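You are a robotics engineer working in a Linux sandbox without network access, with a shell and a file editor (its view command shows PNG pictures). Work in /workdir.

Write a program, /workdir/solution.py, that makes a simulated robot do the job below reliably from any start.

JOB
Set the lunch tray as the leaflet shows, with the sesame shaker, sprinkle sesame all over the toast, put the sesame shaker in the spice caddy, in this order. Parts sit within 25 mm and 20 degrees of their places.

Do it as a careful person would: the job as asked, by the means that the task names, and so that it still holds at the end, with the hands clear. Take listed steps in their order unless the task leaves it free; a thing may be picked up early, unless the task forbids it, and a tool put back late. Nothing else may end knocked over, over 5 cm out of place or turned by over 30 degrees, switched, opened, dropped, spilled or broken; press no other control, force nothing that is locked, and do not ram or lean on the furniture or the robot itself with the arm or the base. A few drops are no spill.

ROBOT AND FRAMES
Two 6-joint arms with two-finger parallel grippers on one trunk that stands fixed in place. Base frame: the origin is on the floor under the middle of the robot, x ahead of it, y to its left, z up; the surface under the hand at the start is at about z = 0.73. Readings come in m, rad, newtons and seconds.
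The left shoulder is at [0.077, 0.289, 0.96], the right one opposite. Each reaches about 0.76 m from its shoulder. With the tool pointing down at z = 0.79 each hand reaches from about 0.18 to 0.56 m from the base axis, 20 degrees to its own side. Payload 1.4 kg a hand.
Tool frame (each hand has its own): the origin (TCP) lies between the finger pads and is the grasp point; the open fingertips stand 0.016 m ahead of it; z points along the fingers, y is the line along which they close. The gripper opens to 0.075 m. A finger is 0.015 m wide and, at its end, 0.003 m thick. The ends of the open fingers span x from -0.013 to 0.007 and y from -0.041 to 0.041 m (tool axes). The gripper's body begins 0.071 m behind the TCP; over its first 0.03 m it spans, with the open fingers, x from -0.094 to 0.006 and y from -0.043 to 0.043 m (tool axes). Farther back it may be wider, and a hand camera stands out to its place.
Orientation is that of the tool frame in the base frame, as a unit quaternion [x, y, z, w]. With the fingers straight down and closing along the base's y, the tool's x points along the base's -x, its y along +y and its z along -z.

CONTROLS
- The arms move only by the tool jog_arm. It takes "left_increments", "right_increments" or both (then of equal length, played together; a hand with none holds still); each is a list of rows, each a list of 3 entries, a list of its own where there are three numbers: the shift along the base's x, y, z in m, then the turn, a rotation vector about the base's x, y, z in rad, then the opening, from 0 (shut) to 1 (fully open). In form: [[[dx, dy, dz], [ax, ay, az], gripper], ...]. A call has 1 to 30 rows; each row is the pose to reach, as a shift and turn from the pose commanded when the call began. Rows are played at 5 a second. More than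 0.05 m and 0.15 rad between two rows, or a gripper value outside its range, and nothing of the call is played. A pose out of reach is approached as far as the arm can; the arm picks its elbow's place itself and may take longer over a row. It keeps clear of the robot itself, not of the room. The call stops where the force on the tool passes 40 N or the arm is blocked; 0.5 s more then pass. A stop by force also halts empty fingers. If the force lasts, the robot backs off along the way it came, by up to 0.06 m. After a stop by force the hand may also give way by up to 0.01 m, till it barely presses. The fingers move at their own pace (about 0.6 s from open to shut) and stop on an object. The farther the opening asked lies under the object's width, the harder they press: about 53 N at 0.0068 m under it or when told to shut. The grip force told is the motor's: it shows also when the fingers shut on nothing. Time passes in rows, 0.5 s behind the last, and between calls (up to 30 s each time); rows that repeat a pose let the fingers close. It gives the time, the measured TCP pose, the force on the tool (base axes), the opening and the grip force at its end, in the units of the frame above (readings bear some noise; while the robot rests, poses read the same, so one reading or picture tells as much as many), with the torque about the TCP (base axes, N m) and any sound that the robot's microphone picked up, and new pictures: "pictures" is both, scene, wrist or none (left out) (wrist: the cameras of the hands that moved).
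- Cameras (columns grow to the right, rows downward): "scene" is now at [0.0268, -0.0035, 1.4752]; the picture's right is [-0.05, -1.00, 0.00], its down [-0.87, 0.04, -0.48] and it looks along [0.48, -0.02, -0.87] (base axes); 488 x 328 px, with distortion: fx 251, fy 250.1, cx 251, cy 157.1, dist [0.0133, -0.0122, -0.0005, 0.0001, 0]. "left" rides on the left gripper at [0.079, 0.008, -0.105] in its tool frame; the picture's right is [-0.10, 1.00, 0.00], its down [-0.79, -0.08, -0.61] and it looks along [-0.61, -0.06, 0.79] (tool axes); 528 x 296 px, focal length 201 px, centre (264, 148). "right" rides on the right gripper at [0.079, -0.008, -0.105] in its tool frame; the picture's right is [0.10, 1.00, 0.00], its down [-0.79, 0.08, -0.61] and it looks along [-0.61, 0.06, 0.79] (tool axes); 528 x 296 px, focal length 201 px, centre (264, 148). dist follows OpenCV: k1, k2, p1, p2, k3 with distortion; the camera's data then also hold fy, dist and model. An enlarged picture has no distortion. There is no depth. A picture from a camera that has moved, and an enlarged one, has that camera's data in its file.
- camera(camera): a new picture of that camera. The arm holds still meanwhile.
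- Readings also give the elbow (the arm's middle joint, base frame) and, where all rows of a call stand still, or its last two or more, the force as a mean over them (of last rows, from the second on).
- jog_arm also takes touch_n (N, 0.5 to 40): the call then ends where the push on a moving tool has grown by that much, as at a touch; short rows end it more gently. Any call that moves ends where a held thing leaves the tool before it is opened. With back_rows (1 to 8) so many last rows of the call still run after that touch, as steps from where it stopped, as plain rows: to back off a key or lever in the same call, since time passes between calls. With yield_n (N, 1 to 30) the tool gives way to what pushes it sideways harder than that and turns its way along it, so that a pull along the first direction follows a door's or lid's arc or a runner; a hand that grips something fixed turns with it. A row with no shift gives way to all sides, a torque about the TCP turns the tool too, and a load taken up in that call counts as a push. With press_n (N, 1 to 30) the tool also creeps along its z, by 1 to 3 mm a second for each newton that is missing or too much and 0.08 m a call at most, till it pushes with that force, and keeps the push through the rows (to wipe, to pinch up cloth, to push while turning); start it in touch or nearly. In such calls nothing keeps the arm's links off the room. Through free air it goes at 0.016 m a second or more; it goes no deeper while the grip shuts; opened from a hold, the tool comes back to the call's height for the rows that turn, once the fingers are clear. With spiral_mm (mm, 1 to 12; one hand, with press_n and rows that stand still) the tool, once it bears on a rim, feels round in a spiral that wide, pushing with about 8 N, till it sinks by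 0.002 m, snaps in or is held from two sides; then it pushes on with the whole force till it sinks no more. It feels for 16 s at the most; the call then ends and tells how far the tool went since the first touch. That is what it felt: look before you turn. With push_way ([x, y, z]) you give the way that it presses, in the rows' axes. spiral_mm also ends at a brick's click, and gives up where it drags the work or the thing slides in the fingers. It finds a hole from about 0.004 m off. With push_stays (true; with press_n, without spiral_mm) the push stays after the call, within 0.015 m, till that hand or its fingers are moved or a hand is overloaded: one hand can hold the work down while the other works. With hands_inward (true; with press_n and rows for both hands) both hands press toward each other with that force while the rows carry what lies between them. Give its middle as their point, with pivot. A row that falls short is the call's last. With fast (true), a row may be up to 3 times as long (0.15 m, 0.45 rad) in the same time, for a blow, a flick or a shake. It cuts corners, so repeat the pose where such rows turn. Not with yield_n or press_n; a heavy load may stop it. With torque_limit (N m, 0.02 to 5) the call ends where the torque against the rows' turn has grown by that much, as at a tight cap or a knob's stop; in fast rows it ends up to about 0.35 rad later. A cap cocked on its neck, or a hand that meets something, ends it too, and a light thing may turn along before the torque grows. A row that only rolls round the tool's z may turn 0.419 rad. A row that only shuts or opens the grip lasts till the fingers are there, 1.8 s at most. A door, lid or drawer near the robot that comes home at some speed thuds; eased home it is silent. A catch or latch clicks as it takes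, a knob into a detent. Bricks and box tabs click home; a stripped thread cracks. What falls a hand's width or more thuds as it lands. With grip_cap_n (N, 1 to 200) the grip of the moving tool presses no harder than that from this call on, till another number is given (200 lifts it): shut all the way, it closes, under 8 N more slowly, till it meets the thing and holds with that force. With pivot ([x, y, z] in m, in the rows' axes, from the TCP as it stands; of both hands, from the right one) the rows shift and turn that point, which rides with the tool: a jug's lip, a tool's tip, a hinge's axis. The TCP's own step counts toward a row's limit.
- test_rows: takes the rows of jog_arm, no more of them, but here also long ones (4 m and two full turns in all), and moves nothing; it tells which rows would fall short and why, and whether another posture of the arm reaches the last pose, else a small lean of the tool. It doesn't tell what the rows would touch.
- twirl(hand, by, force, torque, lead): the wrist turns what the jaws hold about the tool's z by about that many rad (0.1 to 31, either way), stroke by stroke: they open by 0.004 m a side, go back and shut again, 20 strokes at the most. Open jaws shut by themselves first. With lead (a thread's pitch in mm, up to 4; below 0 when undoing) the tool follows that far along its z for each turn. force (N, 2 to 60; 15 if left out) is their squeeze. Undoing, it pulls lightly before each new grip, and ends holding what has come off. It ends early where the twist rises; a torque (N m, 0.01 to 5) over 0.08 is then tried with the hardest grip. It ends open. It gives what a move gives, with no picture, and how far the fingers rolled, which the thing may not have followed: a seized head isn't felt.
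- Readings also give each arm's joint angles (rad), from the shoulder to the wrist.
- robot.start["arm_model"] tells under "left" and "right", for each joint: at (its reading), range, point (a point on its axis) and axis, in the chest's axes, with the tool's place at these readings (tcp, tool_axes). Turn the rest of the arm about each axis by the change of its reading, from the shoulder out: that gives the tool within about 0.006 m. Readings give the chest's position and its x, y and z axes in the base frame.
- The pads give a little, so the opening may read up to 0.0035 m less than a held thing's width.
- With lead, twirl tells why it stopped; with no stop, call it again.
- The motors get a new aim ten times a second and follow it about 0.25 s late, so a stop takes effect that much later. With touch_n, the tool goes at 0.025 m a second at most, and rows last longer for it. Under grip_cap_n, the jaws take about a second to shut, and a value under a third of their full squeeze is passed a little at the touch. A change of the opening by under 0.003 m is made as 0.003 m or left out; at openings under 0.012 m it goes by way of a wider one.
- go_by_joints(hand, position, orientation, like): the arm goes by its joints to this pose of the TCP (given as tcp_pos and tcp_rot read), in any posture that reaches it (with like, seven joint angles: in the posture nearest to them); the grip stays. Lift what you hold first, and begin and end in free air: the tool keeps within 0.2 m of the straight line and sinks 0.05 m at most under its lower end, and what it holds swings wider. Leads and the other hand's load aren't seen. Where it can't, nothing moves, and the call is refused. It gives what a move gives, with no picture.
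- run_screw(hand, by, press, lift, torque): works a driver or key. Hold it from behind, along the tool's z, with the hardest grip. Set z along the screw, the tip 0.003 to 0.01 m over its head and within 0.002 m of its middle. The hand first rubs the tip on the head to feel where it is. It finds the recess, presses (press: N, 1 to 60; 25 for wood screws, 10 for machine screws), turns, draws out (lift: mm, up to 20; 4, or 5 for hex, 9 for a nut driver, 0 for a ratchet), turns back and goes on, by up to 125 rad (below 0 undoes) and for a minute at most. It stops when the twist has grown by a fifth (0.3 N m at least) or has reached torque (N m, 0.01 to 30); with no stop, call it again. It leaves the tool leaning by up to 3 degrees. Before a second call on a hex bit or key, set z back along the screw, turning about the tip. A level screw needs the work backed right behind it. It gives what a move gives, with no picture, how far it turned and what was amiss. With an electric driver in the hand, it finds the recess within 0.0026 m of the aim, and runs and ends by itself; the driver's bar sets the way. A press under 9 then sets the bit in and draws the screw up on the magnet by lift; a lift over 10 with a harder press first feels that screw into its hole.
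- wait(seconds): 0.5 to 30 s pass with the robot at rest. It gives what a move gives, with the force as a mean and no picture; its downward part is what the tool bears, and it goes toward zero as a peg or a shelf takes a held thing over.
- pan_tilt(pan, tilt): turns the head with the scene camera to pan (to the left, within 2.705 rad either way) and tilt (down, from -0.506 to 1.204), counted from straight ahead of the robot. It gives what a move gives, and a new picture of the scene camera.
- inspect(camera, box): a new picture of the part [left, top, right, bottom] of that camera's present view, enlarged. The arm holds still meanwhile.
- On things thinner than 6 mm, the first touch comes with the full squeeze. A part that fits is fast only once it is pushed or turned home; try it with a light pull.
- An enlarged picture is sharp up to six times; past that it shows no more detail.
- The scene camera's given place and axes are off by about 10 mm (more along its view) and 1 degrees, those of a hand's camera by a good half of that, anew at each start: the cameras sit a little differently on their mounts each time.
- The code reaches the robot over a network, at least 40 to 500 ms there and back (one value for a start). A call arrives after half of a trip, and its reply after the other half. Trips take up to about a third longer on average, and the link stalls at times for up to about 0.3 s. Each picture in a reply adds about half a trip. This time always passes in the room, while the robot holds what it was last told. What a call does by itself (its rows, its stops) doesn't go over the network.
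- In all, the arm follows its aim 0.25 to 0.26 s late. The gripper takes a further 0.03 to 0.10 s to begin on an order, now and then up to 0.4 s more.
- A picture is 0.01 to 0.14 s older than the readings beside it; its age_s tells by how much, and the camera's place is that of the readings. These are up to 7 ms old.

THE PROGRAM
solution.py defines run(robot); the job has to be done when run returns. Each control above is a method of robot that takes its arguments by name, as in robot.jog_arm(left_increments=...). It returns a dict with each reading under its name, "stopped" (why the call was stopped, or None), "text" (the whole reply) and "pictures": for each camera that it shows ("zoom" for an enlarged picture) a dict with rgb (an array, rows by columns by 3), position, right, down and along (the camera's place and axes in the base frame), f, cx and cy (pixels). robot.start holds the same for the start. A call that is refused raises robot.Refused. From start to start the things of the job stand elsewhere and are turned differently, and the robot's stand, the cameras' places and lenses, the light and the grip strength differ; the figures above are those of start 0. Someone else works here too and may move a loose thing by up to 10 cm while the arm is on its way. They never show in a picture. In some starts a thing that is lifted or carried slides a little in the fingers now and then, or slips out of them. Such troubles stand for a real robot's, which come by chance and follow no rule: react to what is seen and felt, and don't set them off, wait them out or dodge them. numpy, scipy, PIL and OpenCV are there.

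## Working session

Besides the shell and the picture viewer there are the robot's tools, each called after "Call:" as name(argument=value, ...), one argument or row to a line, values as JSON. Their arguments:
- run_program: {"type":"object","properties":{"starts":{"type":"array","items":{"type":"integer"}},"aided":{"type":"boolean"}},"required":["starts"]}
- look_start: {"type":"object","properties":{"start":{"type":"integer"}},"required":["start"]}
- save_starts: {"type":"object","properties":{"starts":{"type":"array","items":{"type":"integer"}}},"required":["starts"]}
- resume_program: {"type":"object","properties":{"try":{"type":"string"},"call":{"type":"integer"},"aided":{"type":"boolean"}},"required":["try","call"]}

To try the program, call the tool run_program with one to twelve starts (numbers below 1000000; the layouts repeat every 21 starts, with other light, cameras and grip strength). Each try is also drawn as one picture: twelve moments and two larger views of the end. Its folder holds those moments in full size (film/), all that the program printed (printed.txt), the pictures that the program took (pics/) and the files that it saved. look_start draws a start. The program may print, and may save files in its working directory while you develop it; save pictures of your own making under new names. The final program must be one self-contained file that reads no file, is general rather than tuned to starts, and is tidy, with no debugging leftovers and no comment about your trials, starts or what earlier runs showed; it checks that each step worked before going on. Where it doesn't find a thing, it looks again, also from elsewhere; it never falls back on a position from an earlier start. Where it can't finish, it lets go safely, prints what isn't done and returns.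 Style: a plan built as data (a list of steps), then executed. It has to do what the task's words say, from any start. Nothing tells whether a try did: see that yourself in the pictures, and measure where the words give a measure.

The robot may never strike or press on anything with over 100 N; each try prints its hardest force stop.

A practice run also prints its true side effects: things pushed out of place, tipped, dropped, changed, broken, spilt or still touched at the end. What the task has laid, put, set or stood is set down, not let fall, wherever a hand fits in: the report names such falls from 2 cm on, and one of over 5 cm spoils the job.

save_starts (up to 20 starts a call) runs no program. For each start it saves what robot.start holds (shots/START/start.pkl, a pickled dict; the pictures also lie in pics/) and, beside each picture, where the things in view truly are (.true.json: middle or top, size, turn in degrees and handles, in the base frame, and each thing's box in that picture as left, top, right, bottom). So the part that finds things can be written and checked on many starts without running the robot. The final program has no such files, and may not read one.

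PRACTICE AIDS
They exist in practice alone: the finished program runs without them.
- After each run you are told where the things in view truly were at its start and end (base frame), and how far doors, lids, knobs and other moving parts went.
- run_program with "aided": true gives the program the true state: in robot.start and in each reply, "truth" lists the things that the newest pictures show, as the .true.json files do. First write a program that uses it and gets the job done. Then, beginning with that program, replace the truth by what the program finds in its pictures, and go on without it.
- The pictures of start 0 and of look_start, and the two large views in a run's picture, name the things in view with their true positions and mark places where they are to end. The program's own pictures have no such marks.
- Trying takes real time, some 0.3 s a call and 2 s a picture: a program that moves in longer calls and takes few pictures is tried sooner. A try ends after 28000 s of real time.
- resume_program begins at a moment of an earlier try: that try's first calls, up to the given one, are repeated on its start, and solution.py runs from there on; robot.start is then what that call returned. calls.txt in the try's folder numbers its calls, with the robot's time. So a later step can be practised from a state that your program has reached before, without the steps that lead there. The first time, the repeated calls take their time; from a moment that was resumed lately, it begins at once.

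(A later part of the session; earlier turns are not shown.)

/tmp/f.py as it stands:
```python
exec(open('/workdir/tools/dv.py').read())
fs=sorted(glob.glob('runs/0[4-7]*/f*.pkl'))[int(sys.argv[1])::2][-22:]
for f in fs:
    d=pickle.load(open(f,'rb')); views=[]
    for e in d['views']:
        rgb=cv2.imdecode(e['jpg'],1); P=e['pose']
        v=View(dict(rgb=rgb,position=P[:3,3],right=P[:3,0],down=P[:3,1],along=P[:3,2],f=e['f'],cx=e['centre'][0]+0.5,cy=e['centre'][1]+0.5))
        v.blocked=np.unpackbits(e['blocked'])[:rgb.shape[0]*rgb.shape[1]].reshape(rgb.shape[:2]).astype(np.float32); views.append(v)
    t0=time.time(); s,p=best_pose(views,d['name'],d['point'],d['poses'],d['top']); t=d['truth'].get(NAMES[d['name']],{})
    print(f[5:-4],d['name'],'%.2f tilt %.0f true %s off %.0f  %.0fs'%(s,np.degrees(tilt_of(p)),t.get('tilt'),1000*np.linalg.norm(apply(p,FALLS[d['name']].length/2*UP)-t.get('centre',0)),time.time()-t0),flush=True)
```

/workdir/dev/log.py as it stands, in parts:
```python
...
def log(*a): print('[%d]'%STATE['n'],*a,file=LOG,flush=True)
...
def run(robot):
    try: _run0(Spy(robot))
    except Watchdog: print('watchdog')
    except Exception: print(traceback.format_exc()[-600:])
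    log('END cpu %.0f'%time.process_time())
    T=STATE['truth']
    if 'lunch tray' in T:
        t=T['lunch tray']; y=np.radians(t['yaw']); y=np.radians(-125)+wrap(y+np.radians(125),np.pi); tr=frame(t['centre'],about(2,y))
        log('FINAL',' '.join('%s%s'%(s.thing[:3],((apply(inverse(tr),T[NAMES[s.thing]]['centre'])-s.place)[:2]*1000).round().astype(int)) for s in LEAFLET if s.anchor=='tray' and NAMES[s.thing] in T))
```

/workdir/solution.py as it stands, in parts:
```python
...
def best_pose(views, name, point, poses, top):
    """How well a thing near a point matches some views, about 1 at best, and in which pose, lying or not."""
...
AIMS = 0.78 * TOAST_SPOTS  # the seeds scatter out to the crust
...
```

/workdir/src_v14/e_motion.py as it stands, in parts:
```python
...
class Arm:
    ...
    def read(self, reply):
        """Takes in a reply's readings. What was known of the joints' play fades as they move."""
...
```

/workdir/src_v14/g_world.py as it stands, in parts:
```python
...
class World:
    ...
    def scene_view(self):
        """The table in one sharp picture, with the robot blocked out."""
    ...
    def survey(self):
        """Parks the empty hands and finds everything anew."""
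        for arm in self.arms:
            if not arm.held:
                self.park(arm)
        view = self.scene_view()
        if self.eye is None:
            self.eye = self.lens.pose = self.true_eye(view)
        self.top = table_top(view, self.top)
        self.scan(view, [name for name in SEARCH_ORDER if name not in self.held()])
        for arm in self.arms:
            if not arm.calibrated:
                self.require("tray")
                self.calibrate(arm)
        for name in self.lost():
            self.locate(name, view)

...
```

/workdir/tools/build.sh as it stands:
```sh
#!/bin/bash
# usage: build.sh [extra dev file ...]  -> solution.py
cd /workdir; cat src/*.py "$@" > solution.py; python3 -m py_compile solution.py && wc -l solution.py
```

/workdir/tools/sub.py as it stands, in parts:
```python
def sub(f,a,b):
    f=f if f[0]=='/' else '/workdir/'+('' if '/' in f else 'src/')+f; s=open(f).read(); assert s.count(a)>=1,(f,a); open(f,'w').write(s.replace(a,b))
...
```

```bash
cd /workdir; sed -i 's/flush=True)$/__import__("resource").getrusage(0).ru_maxrss\/\/1000,flush=True)/; s/\[-22:\]/[-6:]/' /tmp/f.py; timeout 200 python3 /tmp/f.py 1; ls -la runs/060_start149/f8*.pkl;  sed -n '/^def evidence/,/^def likely/p' src/c_vision.py; grep -E "TROUBLE|TAKE" runs/060_start149/log.txt | cut -c1-100 | sed -n 8,22p
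```

```text
060_start149/f877 shaker 0.96 tilt 59 true 0 off 447  2s 226
062_start156/f500 shaker 0.40 tilt 2 true 0 off 25  2s 349
070_start2/f060 milk 1.62 tilt 0 true 0 off 27  3s 456
070_start7/f063 milk 1.79 tilt 1 true 0 off 10  3s 578
074_start178/f160 milk 1.13 tilt 0 true 0 off 16  3s 688
074_start179/f210 milk 1.64 tilt 0 true 0 off 9  2s 803
-rw-r--r-- 1 agent agent 658584 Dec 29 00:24 runs/060_start149/f804.pkl
-rw-r--r-- 1 agent agent 658358 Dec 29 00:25 runs/060_start149/f824.pkl
-rw-r--r-- 1 agent agent 655657 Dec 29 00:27 runs/060_start149/f855.pkl
-rw-r--r-- 1 agent agent 655687 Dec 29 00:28 runs/060_start149/f877.pkl
-rw-r--r-- 1 agent agent 657015 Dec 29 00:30 runs/060_start149/f899.pkl
def evidence(view, name, poses, top):
    """For each of a thing's looks, how much each pixel tells for it or against it; known things tell nothing."""
    def masks(names, margin):
        return [view.mask(apply(poses[other], SHAPES[other].points), margin) for other in names if other in poses]

    beyond = ~on_table(top, view.on_level(np.indices(view.size).T, TABLE))
    margin = int(view.f / 250) + 1
    known = np.max([view.blocked, beyond, *masks(set(SHAPES) - {"tray", "caddy", "plate", "toast"}, margin)], 0)
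    china = np.clip(sum(masks(["plate"], margin)) - sum(masks(["toast"], 0)), 0, 1)
    return [np.interp(view.layer(colour), (0, 1), weights) * (1 - known)
            * (1 - china * (colour not in ("red", "blue", "moss"))) for colour, weights, _ in FALLS[name].looks]


def likely_points(view, name, poses, top):
[247] TAKE mandarin right tilt 24 at [ 1.   0.6 26. ] cock [0.0, 0.0, 0.0] cost 0.9 cpu 20
[281] TAKE jelly right tilt 24 at [-1.1  1.8 34.3] cock [0.0, 0.0, 0.0] cost 1.2 cpu 23
[318] TAKE spoon right tilt 12 at [-9.3  0.  16.9] cock [0.0, 0.0, 0.0] cost 1.9 cpu 26
[356] TAKE shaker left tilt 0 at [ 0.5  0.9 54. ] cock [0.0, 0.0, 0.0] cost 0.1 cpu 44
[394] TAKE shaker left tilt 52 at [-0.2  0.9 54. ] cock [0.0, 0.0, 0.0] cost 5.8 cpu 48
[530] TAKE shaker left tilt 52 at [-0.5  0.8 54. ] cock [0.0, 0.0, 0.0] cost 5.8 cpu 58
[546] TROUBLE no way to carry the shaker to the toast
[558] TROUBLE no way to carry the shaker to the toast
[583] TAKE fallen shaker left tilt 17 at [ 6.  -0.6 29.2] cock [0.0, 0.0, 0.0] cost 1.3 cpu 72
[586] TROUBLE the fallen shaker isn't where it was
[603] TAKE fallen shaker left tilt 21 at [ 6.4 -0.6 29.4] cock [0.0, 0.0, 0.0] cost 1.8 cpu 81
[614] TROUBLE the fingers didn't close on the fallen shaker
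[631] TAKE fallen shaker left tilt 21 at [-5.6 -0.6 29.4] cock [0.0, 0.0, 0.0] cost 2.1 cpu 90
[634] TROUBLE the fallen shaker isn't where it was
[651] TAKE fallen shaker left tilt 17 at [ 6.  -0.6 29.2] cock [0.0, 0.0, 0.0] cost 1.5 cpu 100
```

```bash
cd /workdir; sed -i 's/^for f in fs:/import gc\nfor f in fs:\n    gc.collect()/' /tmp/f.py; timeout 200 python3 /tmp/f.py 1; sed -n 1,30p src/a_base.py
```

```text
060_start149/f877 shaker 0.96 tilt 59 true 0 off 447  2s 223
062_start156/f500 shaker 0.40 tilt 2 true 0 off 25  2s 241
070_start2/f060 milk 1.62 tilt 0 true 0 off 27  3s 241
070_start7/f063 milk 1.79 tilt 1 true 0 off 10  3s 241
074_start178/f160 milk 1.13 tilt 0 true 0 off 16  3s 241
074_start179/f210 milk 1.64 tilt 0 true 0 off 9  2s 241
"""Sets a school lunch tray as its leaflet shows, sprinkles sesame on the toast and stows the shaker.

The job is the list PLAN at the end of the file. Before each step the scene camera finds all things anew, and a step
counts as done only once its result is seen. While an arm works, its own camera corrects the arm's readings and the
poses of the things near it or in its fingers.
"""
import re
from itertools import chain as concatenated
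from itertools import product
from operator import itemgetter
from typing import Callable, NamedTuple

import cv2
import numpy as np
from scipy.linalg import block_diag
from scipy.optimize import differential_evolution, least_squares
from scipy.spatial.transform import Rotation


# ---------------------------------------------------------------- geometry

TABLE = 0.73
TABLE_LOW, TABLE_HIGH = np.array([0.15, -0.74]), np.array([0.88, 0.62])
UP = np.array([0.0, 0.0, 1.0])
DOWN = np.diag([-1.0, 1.0, -1.0])
SIDE = {"left": 1.0, "right": -1.0}


class Trouble(Exception):
    """Something isn't as expected; the step has to start again from a fresh look."""
```

```bash
cd /workdir; cat > /tmp/e.py <<'E'
exec(open('/workdir/tools/sub.py').read())
sub('a_base.py','import re\n','import gc\nimport re\n')
sub('g_world.py','''        view = self.scene_view()
        if self.eye is None:''','''        gc.collect()  # the optimisers leave cycles that hold on to large pictures
        view = self.scene_view()
        if self.eye is None:''')
sub('dev/log.py',"log('END cpu %.0f'%time.process_time())","log('END cpu %.0f'%time.process_time(),'MB',__import__('resource').getrusage(0).ru_maxrss//1000)")
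E
python3 /tmp/e.py; for s in 169 173 178 179 182; do echo $s; grep -E "dose|seeds|TAKE shaker|FIRM|SLID" runs/074_start$s/log.txt | cut -c1-140; done
```

```text
169
[355] TAKE shaker left tilt 56 at [-2.1  0.6 52.3] cock [0.0, 0.0, 0.0] cost 5.0 cpu 36
[371] seeds [0 0 0 0 0 0 0 0 0] n 68 on 1 
[388]   dose spots [27,25;-27,25;-27,-25;27,-25] tips [117.  117.6 118.2 118.8] way [60. 10.] mouth [74. 62. 79. 93.]
[391] seeds [0 0 0 0 0 0 0 0 0] n 65 on 3 
[409]   dose spots [27,25;-27,25;-27,-25;27,-25] tips [121.  121.6 122.2 122.8] way [60.  0.] mouth [69. 70. 93. 94.]
[413] seeds [11  4  3  0 10  1  6  7  9] n 157 on 69 
[431]   dose spots [27,-25;0,-25;-27,-25;-27,25] tips [124.2 124.8 125.4 126. ] way [60.  0.] mouth [ 96.  98. 101.  83.]
[435] seeds [12  9  4  4 12  9 10 19 14] n 240 on 135 
[453]   dose spots [-27,-25;27,-25;-27,25;0,-25] tips [127.5 128.1 128.7 129.3] way [70. 20.] mouth [110. 120.  98. 123.]
[456] seeds [13  8  7  4 13 13 10 23 18] n 264 on 154 
[473]   dose spots [27,-25;-27,-25;-27,25;27,0] tips [130. 130. 130. 130.] way [70. 20.] mouth [131. 125. 100. 116.]
[476] seeds [16 13 15 17 14 16 32 27 31] n 397 on 260 
173
[362] TAKE shaker left tilt 56 at [-2.1  0.6 52.3] cock [0.0, 0.0, 0.0] cost 4.8 cpu 35
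[377] seeds [0 0 0 0 0 0 0 0 0] n 91 on 3 
[394]   dose spots [27,25;-27,25;-27,-25;27,-25] tips [117.  117.6 118.2 118.8] way [70. 10.] mouth [71. 63. 80. 94.]
[397] seeds [20  2  2  1  8  0 11  3 10] n 183 on 78 
[414]   dose spots [-27,25;-27,-25;27,-25;0,-25] tips [120.  120.7 121.2 121.9] way [70. 10.] mouth [67. 85. 99. 87.]
[417] seeds [19 16  4  4 15  2 10  9 16] n 248 on 134 
[434]   dose spots [0,-25;-27,-25;27,-25;-27,0] tips [123.4 124.  124.6 125.2] way [70. 10.] mouth [ 90.  91. 106.  93.]
[438] seeds [21 18 22 11 16 18 27 20 34] n 391 on 257 
[450]   dose spots [27,-25] tips [125.9] way [70. 10.] mouth [109.]
[454] seeds [18 16 20 20 16 25 37 22 36] n 437 on 296 
178
[455] TAKE shaker left tilt 52 at [-2.1  0.6 52.4] cock [0.0, 0.0, 0.0] cost 5.5 cpu 49
[472] seeds [0 0 0 0 0 0 0 0 0] n 44 on 3 
[489]   dose spots [27,25;-27,25;-27,-25;27,-25] tips [117.  117.6 118.2 118.8] way [70.  0.] mouth [92. 95. 92. 76.]
[492] seeds [1 2 2 0 0 4 0 0 2] n 60 on 16 
[509]   dose spots [27,25;-27,25;-27,-25;27,-25] tips [120.8 121.4 122.  122.6] way [70.  0.] mouth [ 98. 101.  99.  79.]
[512] seeds [6 3 2 2 2 6 4 0 7] n 103 on 44 
[529]   dose spots [-27,-25;27,-25;0,25;-27,0] tips [124.5 125.1 125.7 126.3] way [70.  0.] mouth [104.  97. 108. 109.]
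[532] seeds [ 6  4  7  2  3 10  7  5 13] n 152 on 84 
[549]   dose spots [27,-25;0,25;-27,25;-27,0] tips [128.1 128.7 129.2 129.9] way [70.  0.] mouth [102. 113. 114. 117.]
[552] seeds [ 9  4  7  9  9 11 11 10 21] n 224 on 128 
[570] TAKE shaker left tilt 56 at [-1.9  1.1 52.3] cock [0.0, 0.0, 0.0] cost 4.9 cpu 56
[585] seeds [ 9  4  8  8  8 13 11  8 21] n 213 on 122 
[602]   dose spots [-27,25;-27,-25;27,-25;0,25] tips [119.3 119.8 120.4 121. ] way [70. 20.] mouth [88. 93. 68. 91.]
[606] seeds [ 8 12 14 23 15 21 16 11 26] n 326 on 211 
[623]   dose spots [27,25;-27,0;-27,25;-27,-25] tips [122.3 122.9 123.5 124.1] way [70. 20.] mouth [ 91.  99.  97. 101.]
[626] seeds [17 15 28 25 20 28 41 25 36] n 463 on 327 
179
[436] TAKE shaker left tilt 47 at [-0.2 -0.8 54.1] cock [0.0, 0.0, 0.0] cost 6.4 cpu 69
[452] seeds [0 0 0 0 0 0 0 0 0] n 44 on 7 
[469]   dose spots [27,25;-27,25;-27,-25;27,-25] tips [117.  117.6 118.2 118.8] way [ 90. 270.] mouth [69. 72. 91. 85.]
[472] seeds [ 9  3  3  3 10  8 10  5  4] n 137 on 85 
[489]   dose spots [-27,25;-27,-25;27,-25;0,0] tips [120.1 120.7 121.3 121.9] way [ 90. 270.] mouth [89. 98. 92. 94.]
[492] seeds [13 23 11  8 21 17 23 21 11] n 274 on 209 
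[509]   dose spots [27,-25;-27,-25;0,0;27,25] tips [122.5 123.1 123.7 124.3] way [110. 280.] mouth [104. 106.  99.  85.]
[512] seeds [22 24 23  7 24 30 24 24 23] n 388 on 283 
[523]   dose spots [27,-25] tips [125.6] way [110. 280.] mouth [112.]
[526] seeds [23 23 24 14 28 34 37 23 25] n 422 on 309 
[537]   dose spots [27,-25] tips [125.9] way [110. 280.] mouth [113.]
[540] seeds [25 22 26 21 27 32 42 25 32] n 473 on 356 
182
[456] TAKE shaker left tilt 47 at [-0.2  0.8 54.1] cock [0.0, 0.0, 0.0] cost 5.4 cpu 46
[472] seeds [0 0 0 0 0 0 0 0 0] n 40 on 7 
[491]   dose spots [27,25;-27,25;-27,-25;27,-25] tips [117.  117.6 118.2 118.8] way [70. 50.] mouth [66. 78. 88. 82.]
[494] seeds [5 6 2 1 7 1 3 2 8] n 98 on 55 
[514]   dose spots [-27,-25;27,-25;0,-25;-27,0] tips [120.4 121.  121.6 122.2] way [80. 60.] mouth [ 95.  96.  98. 100.]
[517] seeds [ 6  8 13  6  7 15  7  8 11] n 176 on 116 
[536]   dose spots [27,25;27,-25;0,25;27,0] tips [123.6 124.2 124.8 125.4] way [90. 60.] mouth [ 79. 105.  83. 100.]
[539] seeds [ 6  9 12  6  8 15 15  7 12] n 208 on 138 
[540]   NOT FIRM
[557] TAKE shaker left tilt 52 at [-0.5  0.8 54. ] cock [0.0, 0.0, 0.0] cost 4.5 cpu 52
[569] seeds [ 8  9 15 10 10 14 12  9 16] n 213 on 152 
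[586]   dose spots [27,25;-27,25;-27,0;27,-25] tips [119.6 120.2 120.8 121.4] way [110.  60.] mouth [63. 78. 80. 90.]
[589] seeds [13 11 15 11 13 20 25 12 14] n 264 on 190 
[608]   dose spots [-27,25;27,-25;-27,0;27,25] tips [123.1 123.7 124.3 124.9] way [70. 30.] mouth [87. 97. 99. 76.]
[611] seeds [23 26 15 18 26 22 30 23 22] n 370 on 279 
```

```bash
cd /workdir; tools/build.sh; awk 'length>120' solution.py | wc -l; python3 -m pyflakes solution.py 2>&1 | head; grep -n "#" solution.py | grep -v "# -----" | cut -c1-170; cp -r src src_v15
```

```text
2258 solution.py
0
python3.13: No module named pyflakes
299:    depth: float            # how far the fingertips reach past that point
303:    spins: int              # the turns about its axis that leave it the same
304:    flare: float = 0.0      # how far the gripped wall leans outward
305:    leans: tuple = (0.0,)   # how far the fingers may lean against the gripped faces
306:    askew: tuple = ((0, 0, 0),)  # turns by which the open fingers may miss the faces; shutting, they turn the thing
307:    speed: float = 0.03     # metres per row while it is carried
308:    sag: float = 0.08       # how far it may have tipped in the fingers since it was last seen
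309:    slide: float = 0.012    # how much lower it may come to hang and still be held
310:    stray: float = 10.0     # what it costs per metre to grip away from the first point
311:    frail: bool = False     # whether the first touch of a shutting grip would crush it
336:    looks: list  # (colour, what a pixel counts without and with it, points whose convex hull shows it)
337:    grips: list  # where it may be taken, from its foot
391:NEAR = 0.13  # edges that are nearer to a camera are measured in steps of more than a pixel
510:    inland = cv2.dilate(cv2.erode(plan, np.ones((21, 21))), np.ones((17, 17)))  # without the legs and the edge
681:                mean, share = weight @ rows, 1 / (weight.sum() + 10.0)  # blur widens a whole outline alike
752:MOST_STRETCH = 0.955  # the cosine of the elbow's bend; a straighter arm shudders
756:# A finger's sections: z, x from, x to, thickness.
844:# What may be wrong with the readings: the arm's stand, the tool, each joint's zero, each joint's passing play.
1223:ASKEW = 0.2  # a held thing that is tilted by more has to be righted before it is carried
1423:# Seeds pour out from a tip of about 125 degrees on. Short of that, each shake brings out a pinch of them.
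1431:AIMS = 0.78 * TOAST_SPOTS  # the seeds scatter out to the crust
1482:TRAY_FACING = np.radians(-125)  # the leaflet's top is the tray's far side, or its right side if it lies crosswise
1483:IN_HAND = (12, 8, 5, 3, 2, 2)  # how far the edges of a held thing are sought, in pixels
1616:        gc.collect()  # the optimisers leave cycles that hold on to large pictures
1943:            world.close_views(world.poses[name][:3, 3], [world.lens])  # the arm learns better how far it reaches there
2100:PINCH = 24  # what a shake is to add to the counts
2101:TIP_PER_SEED = np.radians(1 / 40)  # the emptier the shaker is, the farther it has to be tipped
2181:# The tray's x points to the leaflet's right, its y to the leaflet's top.
2193:# The leaflet is gone through twice: what had no room in its turn may have some once the rest is laid.
2199:REGRIP_AT = (5, 2)  # with so many tries left, a thing that is still in the hand is taken anew
```

Call:
run_program(
  starts=[167,188,189,191,193,194,195,196,202,205,206,208],
  aided=false,
)

```text
start 167: the program ran to its end; ended at 997 s after 463 calls; force stops 0; side effects: none; picture: runs/075_start167/film.png
truly, at the start (base frame, m): lunch tray middle [0.438, -0.091, 0.738], turned -95.0 degrees; toast plate middle [0.343, 0.236, 0.74], turned -85.0 degrees; goulash bowl middle [0.323, -0.399, 0.758], turned 46.0 degrees; sprout salad dish middle [0.472, -0.348, 0.747], turned -84.0 degrees; small milk pack middle [0.678, -0.406, 0.766], turned 137.0 degrees; mandarin middle [0.36, -0.545, 0.75], turned 135.0 degrees; grape jelly cup middle [0.449, -0.552, 0.747], turned 69.0 degrees; school spoon middle [0.532, -0.522, 0.746], turned -82.0 degrees; drinking straw middle [0.559, -0.362, 0.797],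 turned -95.0 degrees; sesame shaker middle [0.626, 0.162, 0.773], turned 69.0 degrees; honey toast middle [0.344, 0.236, 0.743]; caddy top [0.538, 0.301, 0.735], turned -89.0 degrees; spoon rest middle [0.531, -0.514, 0.736], turned -82.0 degrees
truly, at the end (base frame, m): lunch tray middle [0.438, -0.091, 0.738], turned -95.0 degrees; toast plate middle [0.411, -0.02, 0.744], turned -69.0 degrees; goulash bowl middle [0.402, -0.191, 0.762], turned 41.0 degrees; sprout salad dish middle [0.514, -0.121, 0.751], turned -88.0 degrees; small milk pack middle [0.514, -0.232, 0.77], turned 175.0 degrees; mandarin middle [0.545, 0.032, 0.754], turned 129.0 degrees; grape jelly cup middle [0.542, -0.042, 0.751], turned 64.0 degrees; school spoon middle [0.322, -0.168, 0.738], turned -95.0 degrees; drinking straw middle [0.514, -0.231, 0.799], turned -80.0 degrees; sesame shaker middle [0.54, 0.303, 0.778], turned 116.0 degrees; honey toast middle [0.413, -0.02, 0.747]; caddy top [0.538, 0.301, 0.735], turned -89.0 degrees

start 188: the program ran to its end; ended at 922 s after 481 calls; force stops 0; side effects: none; picture: runs/075_start188/film.png
truly, at the start (base frame, m): lunch tray middle [0.438, -0.091, 0.738], turned -95.0 degrees; toast plate middle [0.343, 0.236, 0.74], turned -85.0 degrees; goulash bowl middle [0.323, -0.399, 0.758], turned 46.0 degrees; sprout salad dish middle [0.472, -0.348, 0.747], turned -84.0 degrees; small milk pack middle [0.678, -0.406, 0.766], turned 137.0 degrees; mandarin middle [0.36, -0.545, 0.75], turned 135.0 degrees; grape jelly cup middle [0.449, -0.552, 0.747], turned 69.0 degrees; school spoon middle [0.532, -0.522, 0.746], turned -82.0 degrees; drinking straw middle [0.559, -0.362, 0.797], turned -95.0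 degrees; sesame shaker middle [0.626, 0.162, 0.773], turned 69.0 degrees; honey toast middle [0.344, 0.236, 0.743]; caddy top [0.538, 0.301, 0.735], turned -89.0 degrees; spoon rest middle [0.531, -0.514, 0.736], turned -82.0 degrees; straw holder middle [0.559, -0.362, 0.747], turned -95.0 degrees
truly, at the end (base frame, m): lunch tray middle [0.438, -0.091, 0.738], turned -95.0 degrees; toast plate middle [0.413, -0.016, 0.744], turned -89.0 degrees; goulash bowl middle [0.404, -0.192, 0.762], turned 40.0 degrees; sprout salad dish middle [0.517, -0.126, 0.751], turned -87.0 degrees; small milk pack middle [0.511, -0.239, 0.77], turned 172.0 degrees; mandarin middle [0.545, 0.033, 0.754], turned 157.0 degrees; grape jelly cup middle [0.541, -0.038, 0.751], turned 66.0 degrees; school spoon middle [0.322, -0.17, 0.738], turned -95.0 degrees; drinking straw middle [0.51, -0.238, 0.799], turned -83.0 degrees; sesame shaker middle [0.544, 0.31, 0.778], turned 139.0 degrees; honey toast middle [0.414, -0.016, 0.747]; caddy top [0.538, 0.301, 0.735], turned -89.0 degrees
Slip: the mandarin slipped out of the fingers
Trouble: the mandarin isn't where it was

start 189: the program ran to its end; ended at 912 s after 460 calls; force stops 0; side effects: none; picture: runs/075_start189/film.png
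truly, at the start (base frame, m): lunch tray middle [0.417, -0.001, 0.738], turned -80.0 degrees; toast plate middle [0.366, 0.338, 0.74], turned -78.0 degrees; goulash bowl middle [0.3, -0.295, 0.758], turned -89.0 degrees; sprout salad dish middle [0.428, -0.292, 0.747], turned -99.0 degrees; small milk pack middle [0.253, -0.449, 0.766], turned -90.0 degrees; mandarin middle [0.439, -0.428, 0.75], turned 102.0 degrees; grape jelly cup middle [0.451, -0.569, 0.747], turned -43.0 degrees; school spoon middle [0.532, -0.384, 0.746], turned -102.0 degrees; drinking straw middle [0.583, -0.26, 0.797], turned -108.0 degrees; sesame shaker middle [0.607, 0.265, 0.773], turned 20.0 degrees; honey toast middle [0.367, 0.338, 0.743]; caddy top [0.589, 0.389, 0.735], turned -86.0 degrees; spoon rest middle [0.533, -0.377, 0.736], turned -102.0 degrees
truly, at the end (base frame, m): lunch tray middle [0.417, -0.001, 0.738], turned -80.0 degrees; toast plate middle [0.374, 0.06, 0.744], turned -49.0 degrees; goulash bowl middle [0.412, -0.109, 0.762], turned -96.0 degrees; sprout salad dish middle [0.503, -0.012, 0.751], turned -84.0 degrees; small milk pack middle [0.526, -0.118, 0.77], turned -79.0 degrees; mandarin middle [0.492, 0.144, 0.754], turned 116.0 degrees; grape jelly cup middle [0.506, 0.078, 0.751], turned 29.0 degrees; school spoon middle [0.328, -0.105, 0.738], turned -81.0 degrees; sesame shaker middle [0.601, 0.386, 0.778], turned -29.0 degrees; honey toast middle [0.371, 0.061, 0.747]; caddy top [0.591, 0.389, 0.735], turned -86.0 degrees
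Trouble: the salad isn't where it was

start 191: the program ran to its end; ended at 923 s after 476 calls; force stops 0; side effects: none; picture: runs/075_start191/film.png
truly, at the start (base frame, m): lunch tray middle [0.376, -0.103, 0.738], turned -92.0 degrees; toast plate middle [0.321, 0.273, 0.74], turned -90.0 degrees; goulash bowl middle [0.268, -0.386, 0.758], turned -12.0 degrees; sprout salad dish middle [0.404, -0.391, 0.747], turned -92.0 degrees; small milk pack middle [0.406, -0.497, 0.766], turned -64.0 degrees; mandarin middle [0.375, -0.59, 0.75], turned -21.0 degrees; grape jelly cup middle [0.59, -0.416, 0.747], turned 43.0 degrees; school spoon middle [0.503, -0.443, 0.746], turned -100.0 degrees; drinking straw middle [0.579, -0.337, 0.797], turned -78.0 degrees; sesame shaker middle [0.527, 0.173, 0.773], turned 4.0 degrees; honey toast middle [0.321, 0.273, 0.743]; caddy top [0.538, 0.283, 0.735], turned -99.0 degrees; spoon rest middle [0.504, -0.435, 0.736], turned -100.0 degrees; straw holder middle [0.579, -0.337, 0.747], turned -78.0 degrees; spice caddy middle [0.538, 0.283, 0.741], turned -99.0 degrees
truly, at the end (base frame, m): lunch tray middle [0.376, -0.103, 0.738], turned -92.0 degrees; toast plate middle [0.348, -0.032, 0.744], turned -91.0 degrees; goulash bowl middle [0.347, -0.21, 0.762], turned -11.0 degrees; sprout salad dish middle [0.455, -0.131, 0.751], turned -89.0 degrees; small milk pack middle [0.464, -0.24, 0.77], turned -92.0 degrees; mandarin middle [0.477, 0.021, 0.754], turned -22.0 degrees; grape jelly cup middle [0.478, -0.042, 0.751], turned 42.0 degrees; school spoon middle [0.269, -0.187, 0.738], turned -92.0 degrees; sesame shaker middle [0.535, 0.267, 0.778], turned 113.0 degrees; honey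 toast middle [0.347, -0.033, 0.747]; caddy top [0.538, 0.283, 0.735], turned -99.0 degrees; sesame toast finger middle [0.27, 0.985, 0.752], turned -90.0 degrees
Trouble: the bowl isn't where it was

start 193: the program ran to its end; ended at 884 s after 478 calls; force stops 0; side effects: none; picture: runs/075_start193/film.png
truly, at the start (base frame, m): lunch tray middle [0.389, -0.055, 0.738], turned -88.0 degrees; toast plate middle [0.355, 0.279, 0.74], turned -99.0 degrees; goulash bowl middle [0.324, -0.332, 0.758], turned -69.0 degrees; sprout salad dish middle [0.461, -0.328, 0.747], turned -88.0 degrees; small milk pack middle [0.447, -0.452, 0.766], turned 172.0 degrees; mandarin middle [0.352, -0.597, 0.75], turned 27.0 degrees; grape jelly cup middle [0.609, -0.509, 0.747], turned -65.0 degrees; school spoon middle [0.528, -0.474, 0.746], turned -100.0 degrees; drinking straw middle [0.546, -0.314, 0.797], turned -84.0 degrees; sesame shaker middle [0.599, 0.219, 0.773], turned 116.0 degrees; honey toast middle [0.356, 0.279, 0.743]; caddy top [0.605, 0.329, 0.735], turned -66.0 degrees; spoon rest middle [0.529, -0.466, 0.736], turned -100.0 degrees; straw holder middle [0.545, -0.314, 0.747], turned -84.0 degrees
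truly, at the end (base frame, m): lunch tray middle [0.389, -0.055, 0.738], turned -88.0 degrees; toast plate middle [0.355, 0.016, 0.744], turned -98.0 degrees; goulash bowl middle [0.368, -0.16, 0.762], turned -70.0 degrees; sprout salad dish middle [0.47, -0.078, 0.751], turned -85.0 degrees; small milk pack middle [0.481, -0.185, 0.77], turned -173.0 degrees; mandarin middle [0.477, 0.083, 0.754], turned 29.0 degrees; grape jelly cup middle [0.484, 0.014, 0.751], turned -62.0 degrees; school spoon middle [0.286, -0.145, 0.738], turned -87.0 degrees; sesame shaker middle [0.609, 0.331, 0.778], turned -175.0 degrees; honey toast middle [0.356, 0.015, 0.747]; caddy top [0.605, 0.329, 0.735], turned -66.0 degrees
Slip: the bowl slipped out of the fingers

start 194: the program ran to its end; ended at 1245 s after 597 calls; force stops 0; side effects: ln straw broken; picture: runs/075_start194/film.png
truly, at the start (base frame, m): lunch tray middle [0.289, 0.044, 0.738], turned -89.0 degrees; toast plate middle [0.257, 0.406, 0.74], turned -82.0 degrees; goulash bowl middle [0.229, -0.494, 0.758], turned 50.0 degrees; sprout salad dish middle [0.348, -0.239, 0.747], turned -93.0 degrees; small milk pack middle [0.34, -0.366, 0.766], turned -95.0 degrees; mandarin middle [0.237, -0.237, 0.75], turned 108.0 degrees; grape jelly cup middle [0.607, -0.288, 0.747], turned -149.0 degrees; school spoon middle [0.47, -0.318, 0.746], turned -97.0 degrees; drinking straw middle [0.5, -0.074, 0.797], turned -80.0 degrees; honey toast middle [0.257, 0.405, 0.743]; caddy top [0.448, 0.423, 0.735], turned -123.0 degrees; straw holder middle [0.499, -0.074, 0.747], turned -80.0 degrees; spoon rest middle [0.471, -0.311, 0.736], turned -97.0 degrees; spice caddy middle [0.448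, 0.423, 0.741], turned -123.0 degrees; school lunch leaflet middle [0.674, 0.002, 0.863], turned -90.0 degrees
truly, at the end (base frame, m): lunch tray middle [0.321, 0.043, 0.738], turned -90.0 degrees; toast plate middle [0.289, 0.112, 0.744], turned -118.0 degrees; goulash bowl middle [0.295, -0.063, 0.762], turned 47.0 degrees; sprout salad dish middle [0.401, 0.019, 0.751], turned -90.0 degrees; small milk pack middle [0.41, -0.091, 0.77], turned -91.0 degrees; mandarin middle [0.421, 0.179, 0.754], turned 64.0 degrees; grape jelly cup middle [0.42, 0.103, 0.751], turned -146.0 degrees; school spoon middle [0.214, -0.045, 0.738], turned -90.0 degrees; sesame shaker middle [0.452, 0.426, 0.778], turned -5.0 degrees; honey toast middle [0.289, 0.112, 0.747]; caddy top [0.448, 0.423, 0.735], turned -123.0 degrees
Trouble: the fingers didn't close on the straw
Trouble: the straw isn't where it was
Trouble: the jelly isn't where it was

start 195: the program ran to its end; ended at 9206 s after 3177 calls; force stops 0; side effects: ln straw broken; picture: runs/075_start195/film.png
truly, at the start (base frame, m): lunch tray middle [0.475, 0.045, 0.738], turned -90.0 degrees; toast plate middle [0.403, 0.38, 0.74], turned -99.0 degrees; goulash bowl middle [0.396, -0.274, 0.758], turned 89.0 degrees; sprout salad dish middle [0.793, -0.199, 0.747], turned 0.0 degrees; small milk pack middle [0.525, -0.205, 0.766], turned -145.0 degrees; mandarin middle [0.473, -0.498, 0.75], turned 37.0 degrees; grape jelly cup middle [0.506, -0.41, 0.747], turned -27.0 degrees; school spoon middle [0.676, -0.273, 0.746], turned -100.0 degrees; drinking straw middle [0.606, -0.209, 0.797], turned -72.0 degrees; sesame shaker middle [0.582, 0.293, 0.773], turned -123.0 degrees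; honey toast middle [0.403, 0.379, 0.743]; caddy top [0.668, 0.432, 0.735], turned -93.0 degrees
truly, at the end (base frame, m): lunch tray middle [0.475, 0.045, 0.738], turned -90.0 degrees; toast plate middle [0.441, 0.12, 0.744], turned -120.0 degrees; goulash bowl middle [0.453, -0.059, 0.762], turned 87.0 degrees; sprout salad dish middle [0.88, -0.185, 0.747], turned -3.0 degrees; small milk pack middle [0.564, -0.091, 0.77], turned 179.0 degrees; mandarin middle [0.571, 0.182, 0.754], turned 35.0 degrees; grape jelly cup middle [0.579, 0.108, 0.751], turned 115.0 degrees; school spoon middle [0.371, -0.041, 0.738], turned -91.0 degrees; drinking straw middle [0.617, -0.193, 0.797], turned -60.0 degrees; sesame shaker middle [0.674, 0.436, 0.778], turned -61.0 degrees; honey toast middle [0.439, 0.12, 0.747]; caddy top [0.668, 0.432, 0.735], turned -93.0 degrees
Trouble: the fingers didn't close on the salad
Trouble: no place to look from
Trouble: no place to look from
Trouble: no place to look from
Trouble: no place to look from
Trouble: no place to look from
Trouble: no place to look from
Trouble: no place to look from
Trouble: the fingers didn't close on the straw
Trouble: the fingers didn't close on the straw
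Trouble: the straw isn't where it was
Trouble: no grip for the fallen straw
Trouble: the straw isn't where it was
Trouble: the straw isn't where it was
Slip: the straw slipped out of the fingers
Trouble: the straw isn't found
Slip: the mandarin slipped out of the fingers
Trouble: no way to carry the jelly
Trouble: no place to look from
Trouble: no way to carry the jelly
Trouble: no way to carry the jelly
Trouble: no way to carry the jelly
Trouble: no way to carry the jelly
Trouble: no way to carry the jelly
Trouble: no place to look from
Trouble: no place to look from
Trouble: no place to look from
Trouble: no place to look from
Trouble: no place to look from
Trouble: no place to look from
Trouble: no place to look from
Trouble: no place to look from
Trouble: no grip for the fallen straw
Trouble: the fallen straw isn't where it was
Trouble: no grip for the fallen straw
Trouble: no grip for the fallen straw
Trouble: no grip for the fallen straw
Trouble: no grip for the fallen straw
Trouble: no grip for the fallen straw
Trouble: no grip for the fallen straw
Not done: set_thing salad, tray
Not done: stick_in straw, milk

start 196: the program ran to its end; ended at 942 s after 460 calls; force stops 0; side effects: none; picture: runs/075_start196/film.png
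truly, at the start (base frame, m): lunch tray middle [0.376, 0.003, 0.738], turned -88.0 degrees; toast plate middle [0.294, 0.336, 0.74], turned -88.0 degrees; goulash bowl middle [0.253, -0.275, 0.758], turned -15.0 degrees; sprout salad dish middle [0.67, -0.306, 0.747], turned -99.0 degrees; small milk pack middle [0.612, -0.432, 0.766], turned 90.0 degrees; mandarin middle [0.327, -0.424, 0.75], turned 113.0 degrees; grape jelly cup middle [0.241, -0.476, 0.747], turned 150.0 degrees; school spoon middle [0.446, -0.392, 0.746], turned -122.0 degrees; drinking straw middle [0.419, -0.258, 0.797], turned -61.0 degrees; sesame shaker middle [0.523, 0.277, 0.773], turned 83.0 degrees; honey toast middle [0.294, 0.335, 0.743]; caddy top [0.474, 0.404, 0.735], turned -106.0 degrees; straw holder middle [0.419, -0.258, 0.747], turned -61.0 degrees; spoon rest middle [0.45, -0.385, 0.736], turned -122.0 degrees
truly, at the end (base frame, m): lunch tray middle [0.376, 0.003, 0.738], turned -88.0 degrees; toast plate middle [0.344, 0.076, 0.744], turned -117.0 degrees; goulash bowl middle [0.355, -0.103, 0.762], turned -16.0 degrees; sprout salad dish middle [0.459, -0.018, 0.751], turned -95.0 degrees; small milk pack middle [0.465, -0.129, 0.77], turned 91.0 degrees; mandarin middle [0.474, 0.14, 0.754], turned 90.0 degrees; grape jelly cup middle [0.476, 0.068, 0.751], turned 152.0 degrees; school spoon middle [0.273, -0.088, 0.738], turned -88.0 degrees; drinking straw middle [0.464, -0.128, 0.799], turned -59.0 degrees; sesame shaker middle [0.475, 0.406, 0.778], turned 176.0 degrees; honey toast middle [0.343, 0.076, 0.747]; caddy top [0.474, 0.404, 0.735], turned -106.0 degrees
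Slip: the mandarin slipped out of the fingers

start 202: the program ran to its end; ended at 1033 s after 511 calls; force stops 0; side effects: none; picture: runs/075_start202/film.png
truly, at the start (base frame, m): lunch tray middle [0.414, -0.006, 0.738], turned -83.0 degrees; toast plate middle [0.292, 0.313, 0.74], turned -90.0 degrees; goulash bowl middle [0.281, -0.298, 0.758], turned -85.0 degrees; sprout salad dish middle [0.415, -0.265, 0.747], turned -90.0 degrees; small milk pack middle [0.311, -0.498, 0.766], turned 139.0 degrees; mandarin middle [0.213, -0.501, 0.75], turned -58.0 degrees; grape jelly cup middle [0.675, -0.297, 0.747], turned 125.0 degrees; school spoon middle [0.439, -0.431, 0.746], turned -83.0 degrees; drinking straw middle [0.534, -0.264, 0.797], turned -61.0 degrees; sesame shaker middle [0.573, 0.237, 0.773], turned -110.0 degrees; honey toast middle [0.292, 0.313, 0.743]; caddy top [0.528, 0.344, 0.735], turned -94.0 degrees; straw holder middle [0.534, -0.264, 0.747], turned -61.0 degrees; spoon rest middle [0.438, -0.423, 0.736], turned -83.0 degrees; spice caddy middle [0.528, 0.344, 0.741], turned -94.0 degrees
truly, at the end (base frame, m): lunch tray middle [0.414, -0.006, 0.738], turned -83.0 degrees; toast plate middle [0.378, 0.063, 0.744], turned -112.0 degrees; goulash bowl middle [0.404, -0.115, 0.762], turned -91.0 degrees; sprout salad dish middle [0.5, -0.02, 0.751], turned -93.0 degrees; small milk pack middle [0.521, -0.128, 0.77], turned 97.0 degrees; mandarin middle [0.497, 0.137, 0.754], turned -47.0 degrees; grape jelly cup middle [0.506, 0.068, 0.751], turned 147.0 degrees; school spoon middle [0.32, -0.109, 0.738], turned -82.0 degrees; drinking straw middle [0.522, -0.129, 0.799], turned -68.0 degrees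; sesame shaker middle [0.538, 0.355, 0.778], turned -47.0 degrees; honey toast middle [0.378, 0.062, 0.747]; caddy top [0.528, 0.344, 0.735], turned -94.0 degrees
Slip: the mandarin slipped out of the fingers
Slip: the spoon slipped out of the fingers

start 205: the program ran to its end; ended at 874 s after 459 calls; force stops 0; side effects: none; picture: runs/075_start205/film.png
truly, at the start (base frame, m): lunch tray middle [0.467, -0.063, 0.738], turned -91.0 degrees; toast plate middle [0.365, 0.304, 0.74], turned -93.0 degrees; goulash bowl middle [0.33, -0.325, 0.758], turned -90.0 degrees; sprout salad dish middle [0.457, -0.323, 0.747], turned -87.0 degrees; small milk pack middle [0.464, -0.48, 0.766], turned -117.0 degrees; mandarin middle [0.334, -0.458, 0.75], turned -141.0 degrees; grape jelly cup middle [0.288, -0.57, 0.747], turned -128.0 degrees; school spoon middle [0.578, -0.461, 0.746], turned -76.0 degrees; drinking straw middle [0.552, -0.312, 0.797], turned -96.0 degrees; sesame shaker middle [0.661, 0.181, 0.773], turned 127.0 degrees; honey toast middle [0.365, 0.303, 0.743]; caddy top [0.611, 0.338, 0.735], turned -94.0 degrees
truly, at the end (base frame, m): lunch tray middle [0.467, -0.063, 0.738], turned -91.0 degrees; toast plate middle [0.436, 0.008, 0.744], turned -63.0 degrees; goulash bowl middle [0.441, -0.166, 0.762], turned -94.0 degrees; sprout salad dish middle [0.551, -0.088, 0.751], turned -86.0 degrees; small milk pack middle [0.552, -0.199, 0.77], turned -92.0 degrees; mandarin middle [0.566, 0.065, 0.754], turned -143.0 degrees; grape jelly cup middle [0.566, -0.003, 0.751], turned -82.0 degrees; school spoon middle [0.36, -0.145, 0.738], turned -92.0 degrees; drinking straw middle [0.553, -0.2, 0.799], turned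 73.0 degrees; sesame shaker middle [0.614, 0.34, 0.778], turned 110.0 degrees; honey toast middle [0.436, 0.008, 0.747]; caddy top [0.611, 0.338, 0.735], turned -94.0 degrees

start 206: the program ran to its end; ended at 917 s after 468 calls; force stops 0; side effects: none; picture: runs/075_start206/film.png
truly, at the start (base frame, m): lunch tray middle [0.437, -0.002, 0.738], turned -93.0 degrees; toast plate middle [0.42, 0.296, 0.74], turned -90.0 degrees; goulash bowl middle [0.386, -0.301, 0.758], turned -177.0 degrees; sprout salad dish middle [0.509, -0.263, 0.747], turned -94.0 degrees; small milk pack middle [0.41, -0.562, 0.766], turned 18.0 degrees; mandarin middle [0.356, -0.448, 0.75], turned -136.0 degrees; grape jelly cup middle [0.5, -0.512, 0.747], turned -5.0 degrees; school spoon middle [0.666, -0.389, 0.746], turned -91.0 degrees; drinking straw middle [0.626, -0.183, 0.797], turned -95.0 degrees; sesame shaker middle [0.629, 0.167, 0.773], turned -13.0 degrees; honey toast middle [0.421, 0.295, 0.743]; caddy top [0.625, 0.33, 0.735], turned 105.0 degrees; spice caddy middle [0.625, 0.33, 0.741], turned 105.0 degrees
truly, at the end (base frame, m): lunch tray middle [0.437, -0.002, 0.738], turned -93.0 degrees; toast plate middle [0.41, 0.064, 0.744], turned -70.0 degrees; goulash bowl middle [0.408, -0.103, 0.762], turned 178.0 degrees; sprout salad dish middle [0.519, -0.03, 0.751], turned -97.0 degrees; small milk pack middle [0.519, -0.141, 0.77], turned -3.0 degrees; mandarin middle [0.543, 0.127, 0.754], turned -153.0 degrees; grape jelly cup middle [0.541, 0.06, 0.751], turned -7.0 degrees; school spoon middle [0.332, -0.082, 0.738], turned -99.0 degrees; sesame shaker middle [0.63, 0.33, 0.778], turned 2.0 degrees; honey toast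 middle [0.408, 0.062, 0.747]; caddy top [0.625, 0.33, 0.735], turned 105.0 degrees

start 208: the program ran to its end; ended at 1192 s after 643 calls; force stops 0; side effects: none; picture: runs/075_start208/film.png
truly, at the start (base frame, m): lunch tray middle [0.343, -0.016, 0.738], turned -93.0 degrees; toast plate middle [0.299, 0.335, 0.74], turned -81.0 degrees; goulash bowl middle [0.28, -0.275, 0.758], turned -90.0 degrees; sprout salad dish middle [0.607, -0.369, 0.747], turned 162.0 degrees; small milk pack middle [0.366, -0.507, 0.766], turned -171.0 degrees; mandarin middle [0.256, -0.38, 0.75], turned 6.0 degrees; grape jelly cup middle [0.418, -0.333, 0.747], turned 154.0 degrees; school spoon middle [0.51, -0.411, 0.746], turned -86.0 degrees; drinking straw middle [0.435, -0.255, 0.797], turned -116.0 degrees; sesame shaker middle [0.447, 0.301, 0.773], turned 177.0 degrees; honey toast middle [0.3, 0.335, 0.743]; caddy top [0.587, 0.368, 0.735], turned -98.0 degrees; spoon rest middle [0.51, -0.403, 0.736], turned -86.0 degrees; straw holder middle [0.435, -0.255, 0.747], turned -116.0 degrees; school lunch leaflet middle [0.693, -0.053, 0.863], turned -81.0 degrees; spice caddy middle [0.587, 0.368, 0.741], turned -98.0 degrees
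truly, at the end (base frame, m): lunch tray middle [0.343, -0.016, 0.738], turned -93.0 degrees; toast plate middle [0.317, 0.06, 0.744], turned -113.0 degrees; goulash bowl middle [0.313, -0.119, 0.762], turned -96.0 degrees; sprout salad dish middle [0.421, -0.048, 0.751], turned 170.0 degrees; small milk pack middle [0.423, -0.157, 0.77], turned 176.0 degrees; mandarin middle [0.449, 0.114, 0.754], turned -46.0 degrees; grape jelly cup middle [0.446, 0.039, 0.751], turned 150.0 degrees; school spoon middle [0.229, -0.099, 0.738], turned -93.0 degrees; sesame shaker middle [0.59, 0.376, 0.778], turned 42.0 degrees; honey toast middle [0.317, 0.059, 0.747]; caddy top [0.587, 0.368, 0.735], turned -98.0 degrees
Slip: the salad slipped out of the fingers
Slip: the mandarin slipped out of the fingers
```

```bash
cd /workdir; cp solution.py solution_v15.py; ls runs/075_start194 runs/075_start194/pics | head -60; head -c 1200 runs/075_start194/calls.txt; echo; grep -n "grip_cap" runs/075_start194/calls.txt | cut -c1-220 | sed -n 9,40p; grep -n '"straw"\|"salad"' -A2 src/b_things.py | cut -c1-150
```

```text
runs/075_start194:
calls.txt
film
film.png
pics
printed.txt
solution.py

runs/075_start194/pics:
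000_left.json
000_left.png
000_right.json
000_right.png
000_scene.json
000_scene.png
005_scene.json
005_scene.png
006_zoom.json
006_zoom.png
007_zoom.json
007_zoom.png
008_zoom.json
008_zoom.png
009_zoom.json
009_zoom.png
010_zoom.json
010_zoom.png
011_zoom.json
011_zoom.png
015_zoom.json
015_zoom.png
016_left.json
016_left.png
019_left.json
019_left.png
023_left.json
023_left.png
030_zoom.json
030_zoom.png
031_right.json
031_right.png
034_right.json
034_right.png
037_right.json
037_right.png
043_left.json
043_left.png
047_left.json
047_left.png
058_left.json
058_left.png
061_left.json
061_left.png
065_left.json
065_left.png
069_left.json
069_left.png
074_left.json
074_left.png
076_left.json
1 6.2 s jog_arm
2 11.5 s jog_arm
3 13.0 s pan_tilt
4 13.5 s inspect
5 14.1 s inspect
6 14.7 s inspect
7 15.2 s inspect
8 15.8 s inspect
9 16.4 s inspect
10 31.3 s jog_arm
11 35.5 s jog_arm
12 35.9 s inspect
13 36.5 s camera
14 41.1 s jog_arm
15 41.5 s camera
16 47.5 s jog_arm
17 47.9 s camera
18 52.0 s jog_arm
19 56.3 s jog_arm
20 61.0 s jog_arm
21 65.9 s jog_arm
22 66.3 s inspect
23 66.8 s camera
24 71.5 s jog_arm
25 71.9 s camera
26 77.9 s jog_arm
27 78.3 s camera
28 82.9 s jog_arm
29 87.6 s jog_arm
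30 93.3 s jog_arm
31 93.7 s camera
32 96.9 s jog_arm
33 98.5 s jog_arm
34 98.9 s camera
35 100.8 s jog_arm
36 102.6 s jog_arm
37 104.2 s jog_arm
38 106.5 s jog_arm
39 108.2 s jog_arm
40 110.9 s jog_arm
41 113.0 s jog_arm
42 114.8 s jog_arm
43 115.2 s camera
44 117.2 s jog_arm
45 117.6 s camera
46 119.6 s jog_arm
47 125.9 s jog_arm
48 126.3 s camera
49 128.4 s jog_arm
50 130.2 s jog_arm
51 131.8 s jog_arm
52 132.2 s camera
53 134.3 s jog_arm
54 136.2 s jog_arm
55 138.0 s jog_arm
56 138.5 s camera
57 140.8 s jog_arm
58 141.2 s camera
59 143.7 s jog_arm
60 145.4 s jog_arm
61 147.1 s jog_arm
62 149.2 s jog_arm
63 150.8 s jog_arm
64 153.1 s jog_arm
65 157.5 s jog_arm
66 162.4 s jog_arm
67 
64:    "salad": Shape(
65-        [("pale", lathe((0.044, 0.035), (0.0345, 0.005)))],
66-        [("pale", 1.0, circle(0.041, 0.035)), ("pale", -0.8, circle(0.053, 0.03)), ("red", -1.0, disc(0.03, 0.035)),
--
88:    "straw": Shape(
89-        [("red", TUBE)],
90-        [probe for z in (0.036, 0.046, 0.07, 0.09, 0.112, 0.121)
--
128:    "salad": cylinder(0.044, 0.036),
129-    "milk": [Solid(0.027, 0.027, 0.001, 0.072)],
130-    "mandarin": cylinder(0.027, 0.040),
--
134:    "straw": cylinder(0.007, 0.125),
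135-    "holder": cylinder(0.028, 0.030),
136-    "shaker": cylinder(0.021, 0.086),
--
143:    "straw": grid([0.0], [0.0], [0.0, 0.03, 0.06]),
144-    "shaker": np.vstack([circle(0.021, 0.0, 8), circle(0.021, 0.058, 8), circle(0.012, 0.086, 4)]),
145-}
--
171:    "salad": Hold([(0, 0.0415, 0.035)], 0.012, 0.003, 0.019, 200, 24, flare=0.3, speed=0.02,
172-                  askew=tuple((-lean, 0, 0) for lean in (0.0, 0.45, 0.6, 0.68, 0.75, 0.82))),
173-    "milk": Hold([(0, 0, 0.050), (0.008, 0, 0.058), (-0.008, 0, 0.058)], 0.014, 0.054, 0.075, 8, 4, slide=0.034,
--
179:    "straw": Hold([(0, 0, 0.108), (0, 0, 0.094)], 0.012, 0.006, 0.026, 200, 24, slide=0.028, frail=True),
180-    "shaker": Hold([(0, 0, 0.052)], 0.014, 0.042, 0.066, 200, 24, sag=0.01, slide=0.034),
181-}
--
199:    "straw": Fall(0.003, 0.125, [("red", (-0.4, 1.0), TUBE)], [0.078, 0.072, 0.066, 0.098, 0.115]),
200-    "jelly": Fall(0.022, 0.034, [("cup", (-0.7, 1.0), CUP), ("pale", (-0.05, 0.7), circle(0.026, 0.0335))], [0.031]),
201-    "shaker": Fall(0.021, 0.086, [("glass", (-0.7, 1.0), BOTTLE), ("moss", (-0.2, 1.5), COLLAR)],
--
219:    if name == "straw":
220-        hold = hold._replace(points=hold.points[::2], depth=0.0045, opening=0.018, spins=2, leans=(0.0,))
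221-    HOLDS[fallen(name)] = hold
--
230:    return [rider for rider, carrier, within in (("toast", "plate", 0.05), ("straw", "milk", 0.028)) if carrier == name
231-            and rider in poses and name in poses and np.linalg.norm((poses[rider] - poses[name])[:2, 3]) < within]
232-
```

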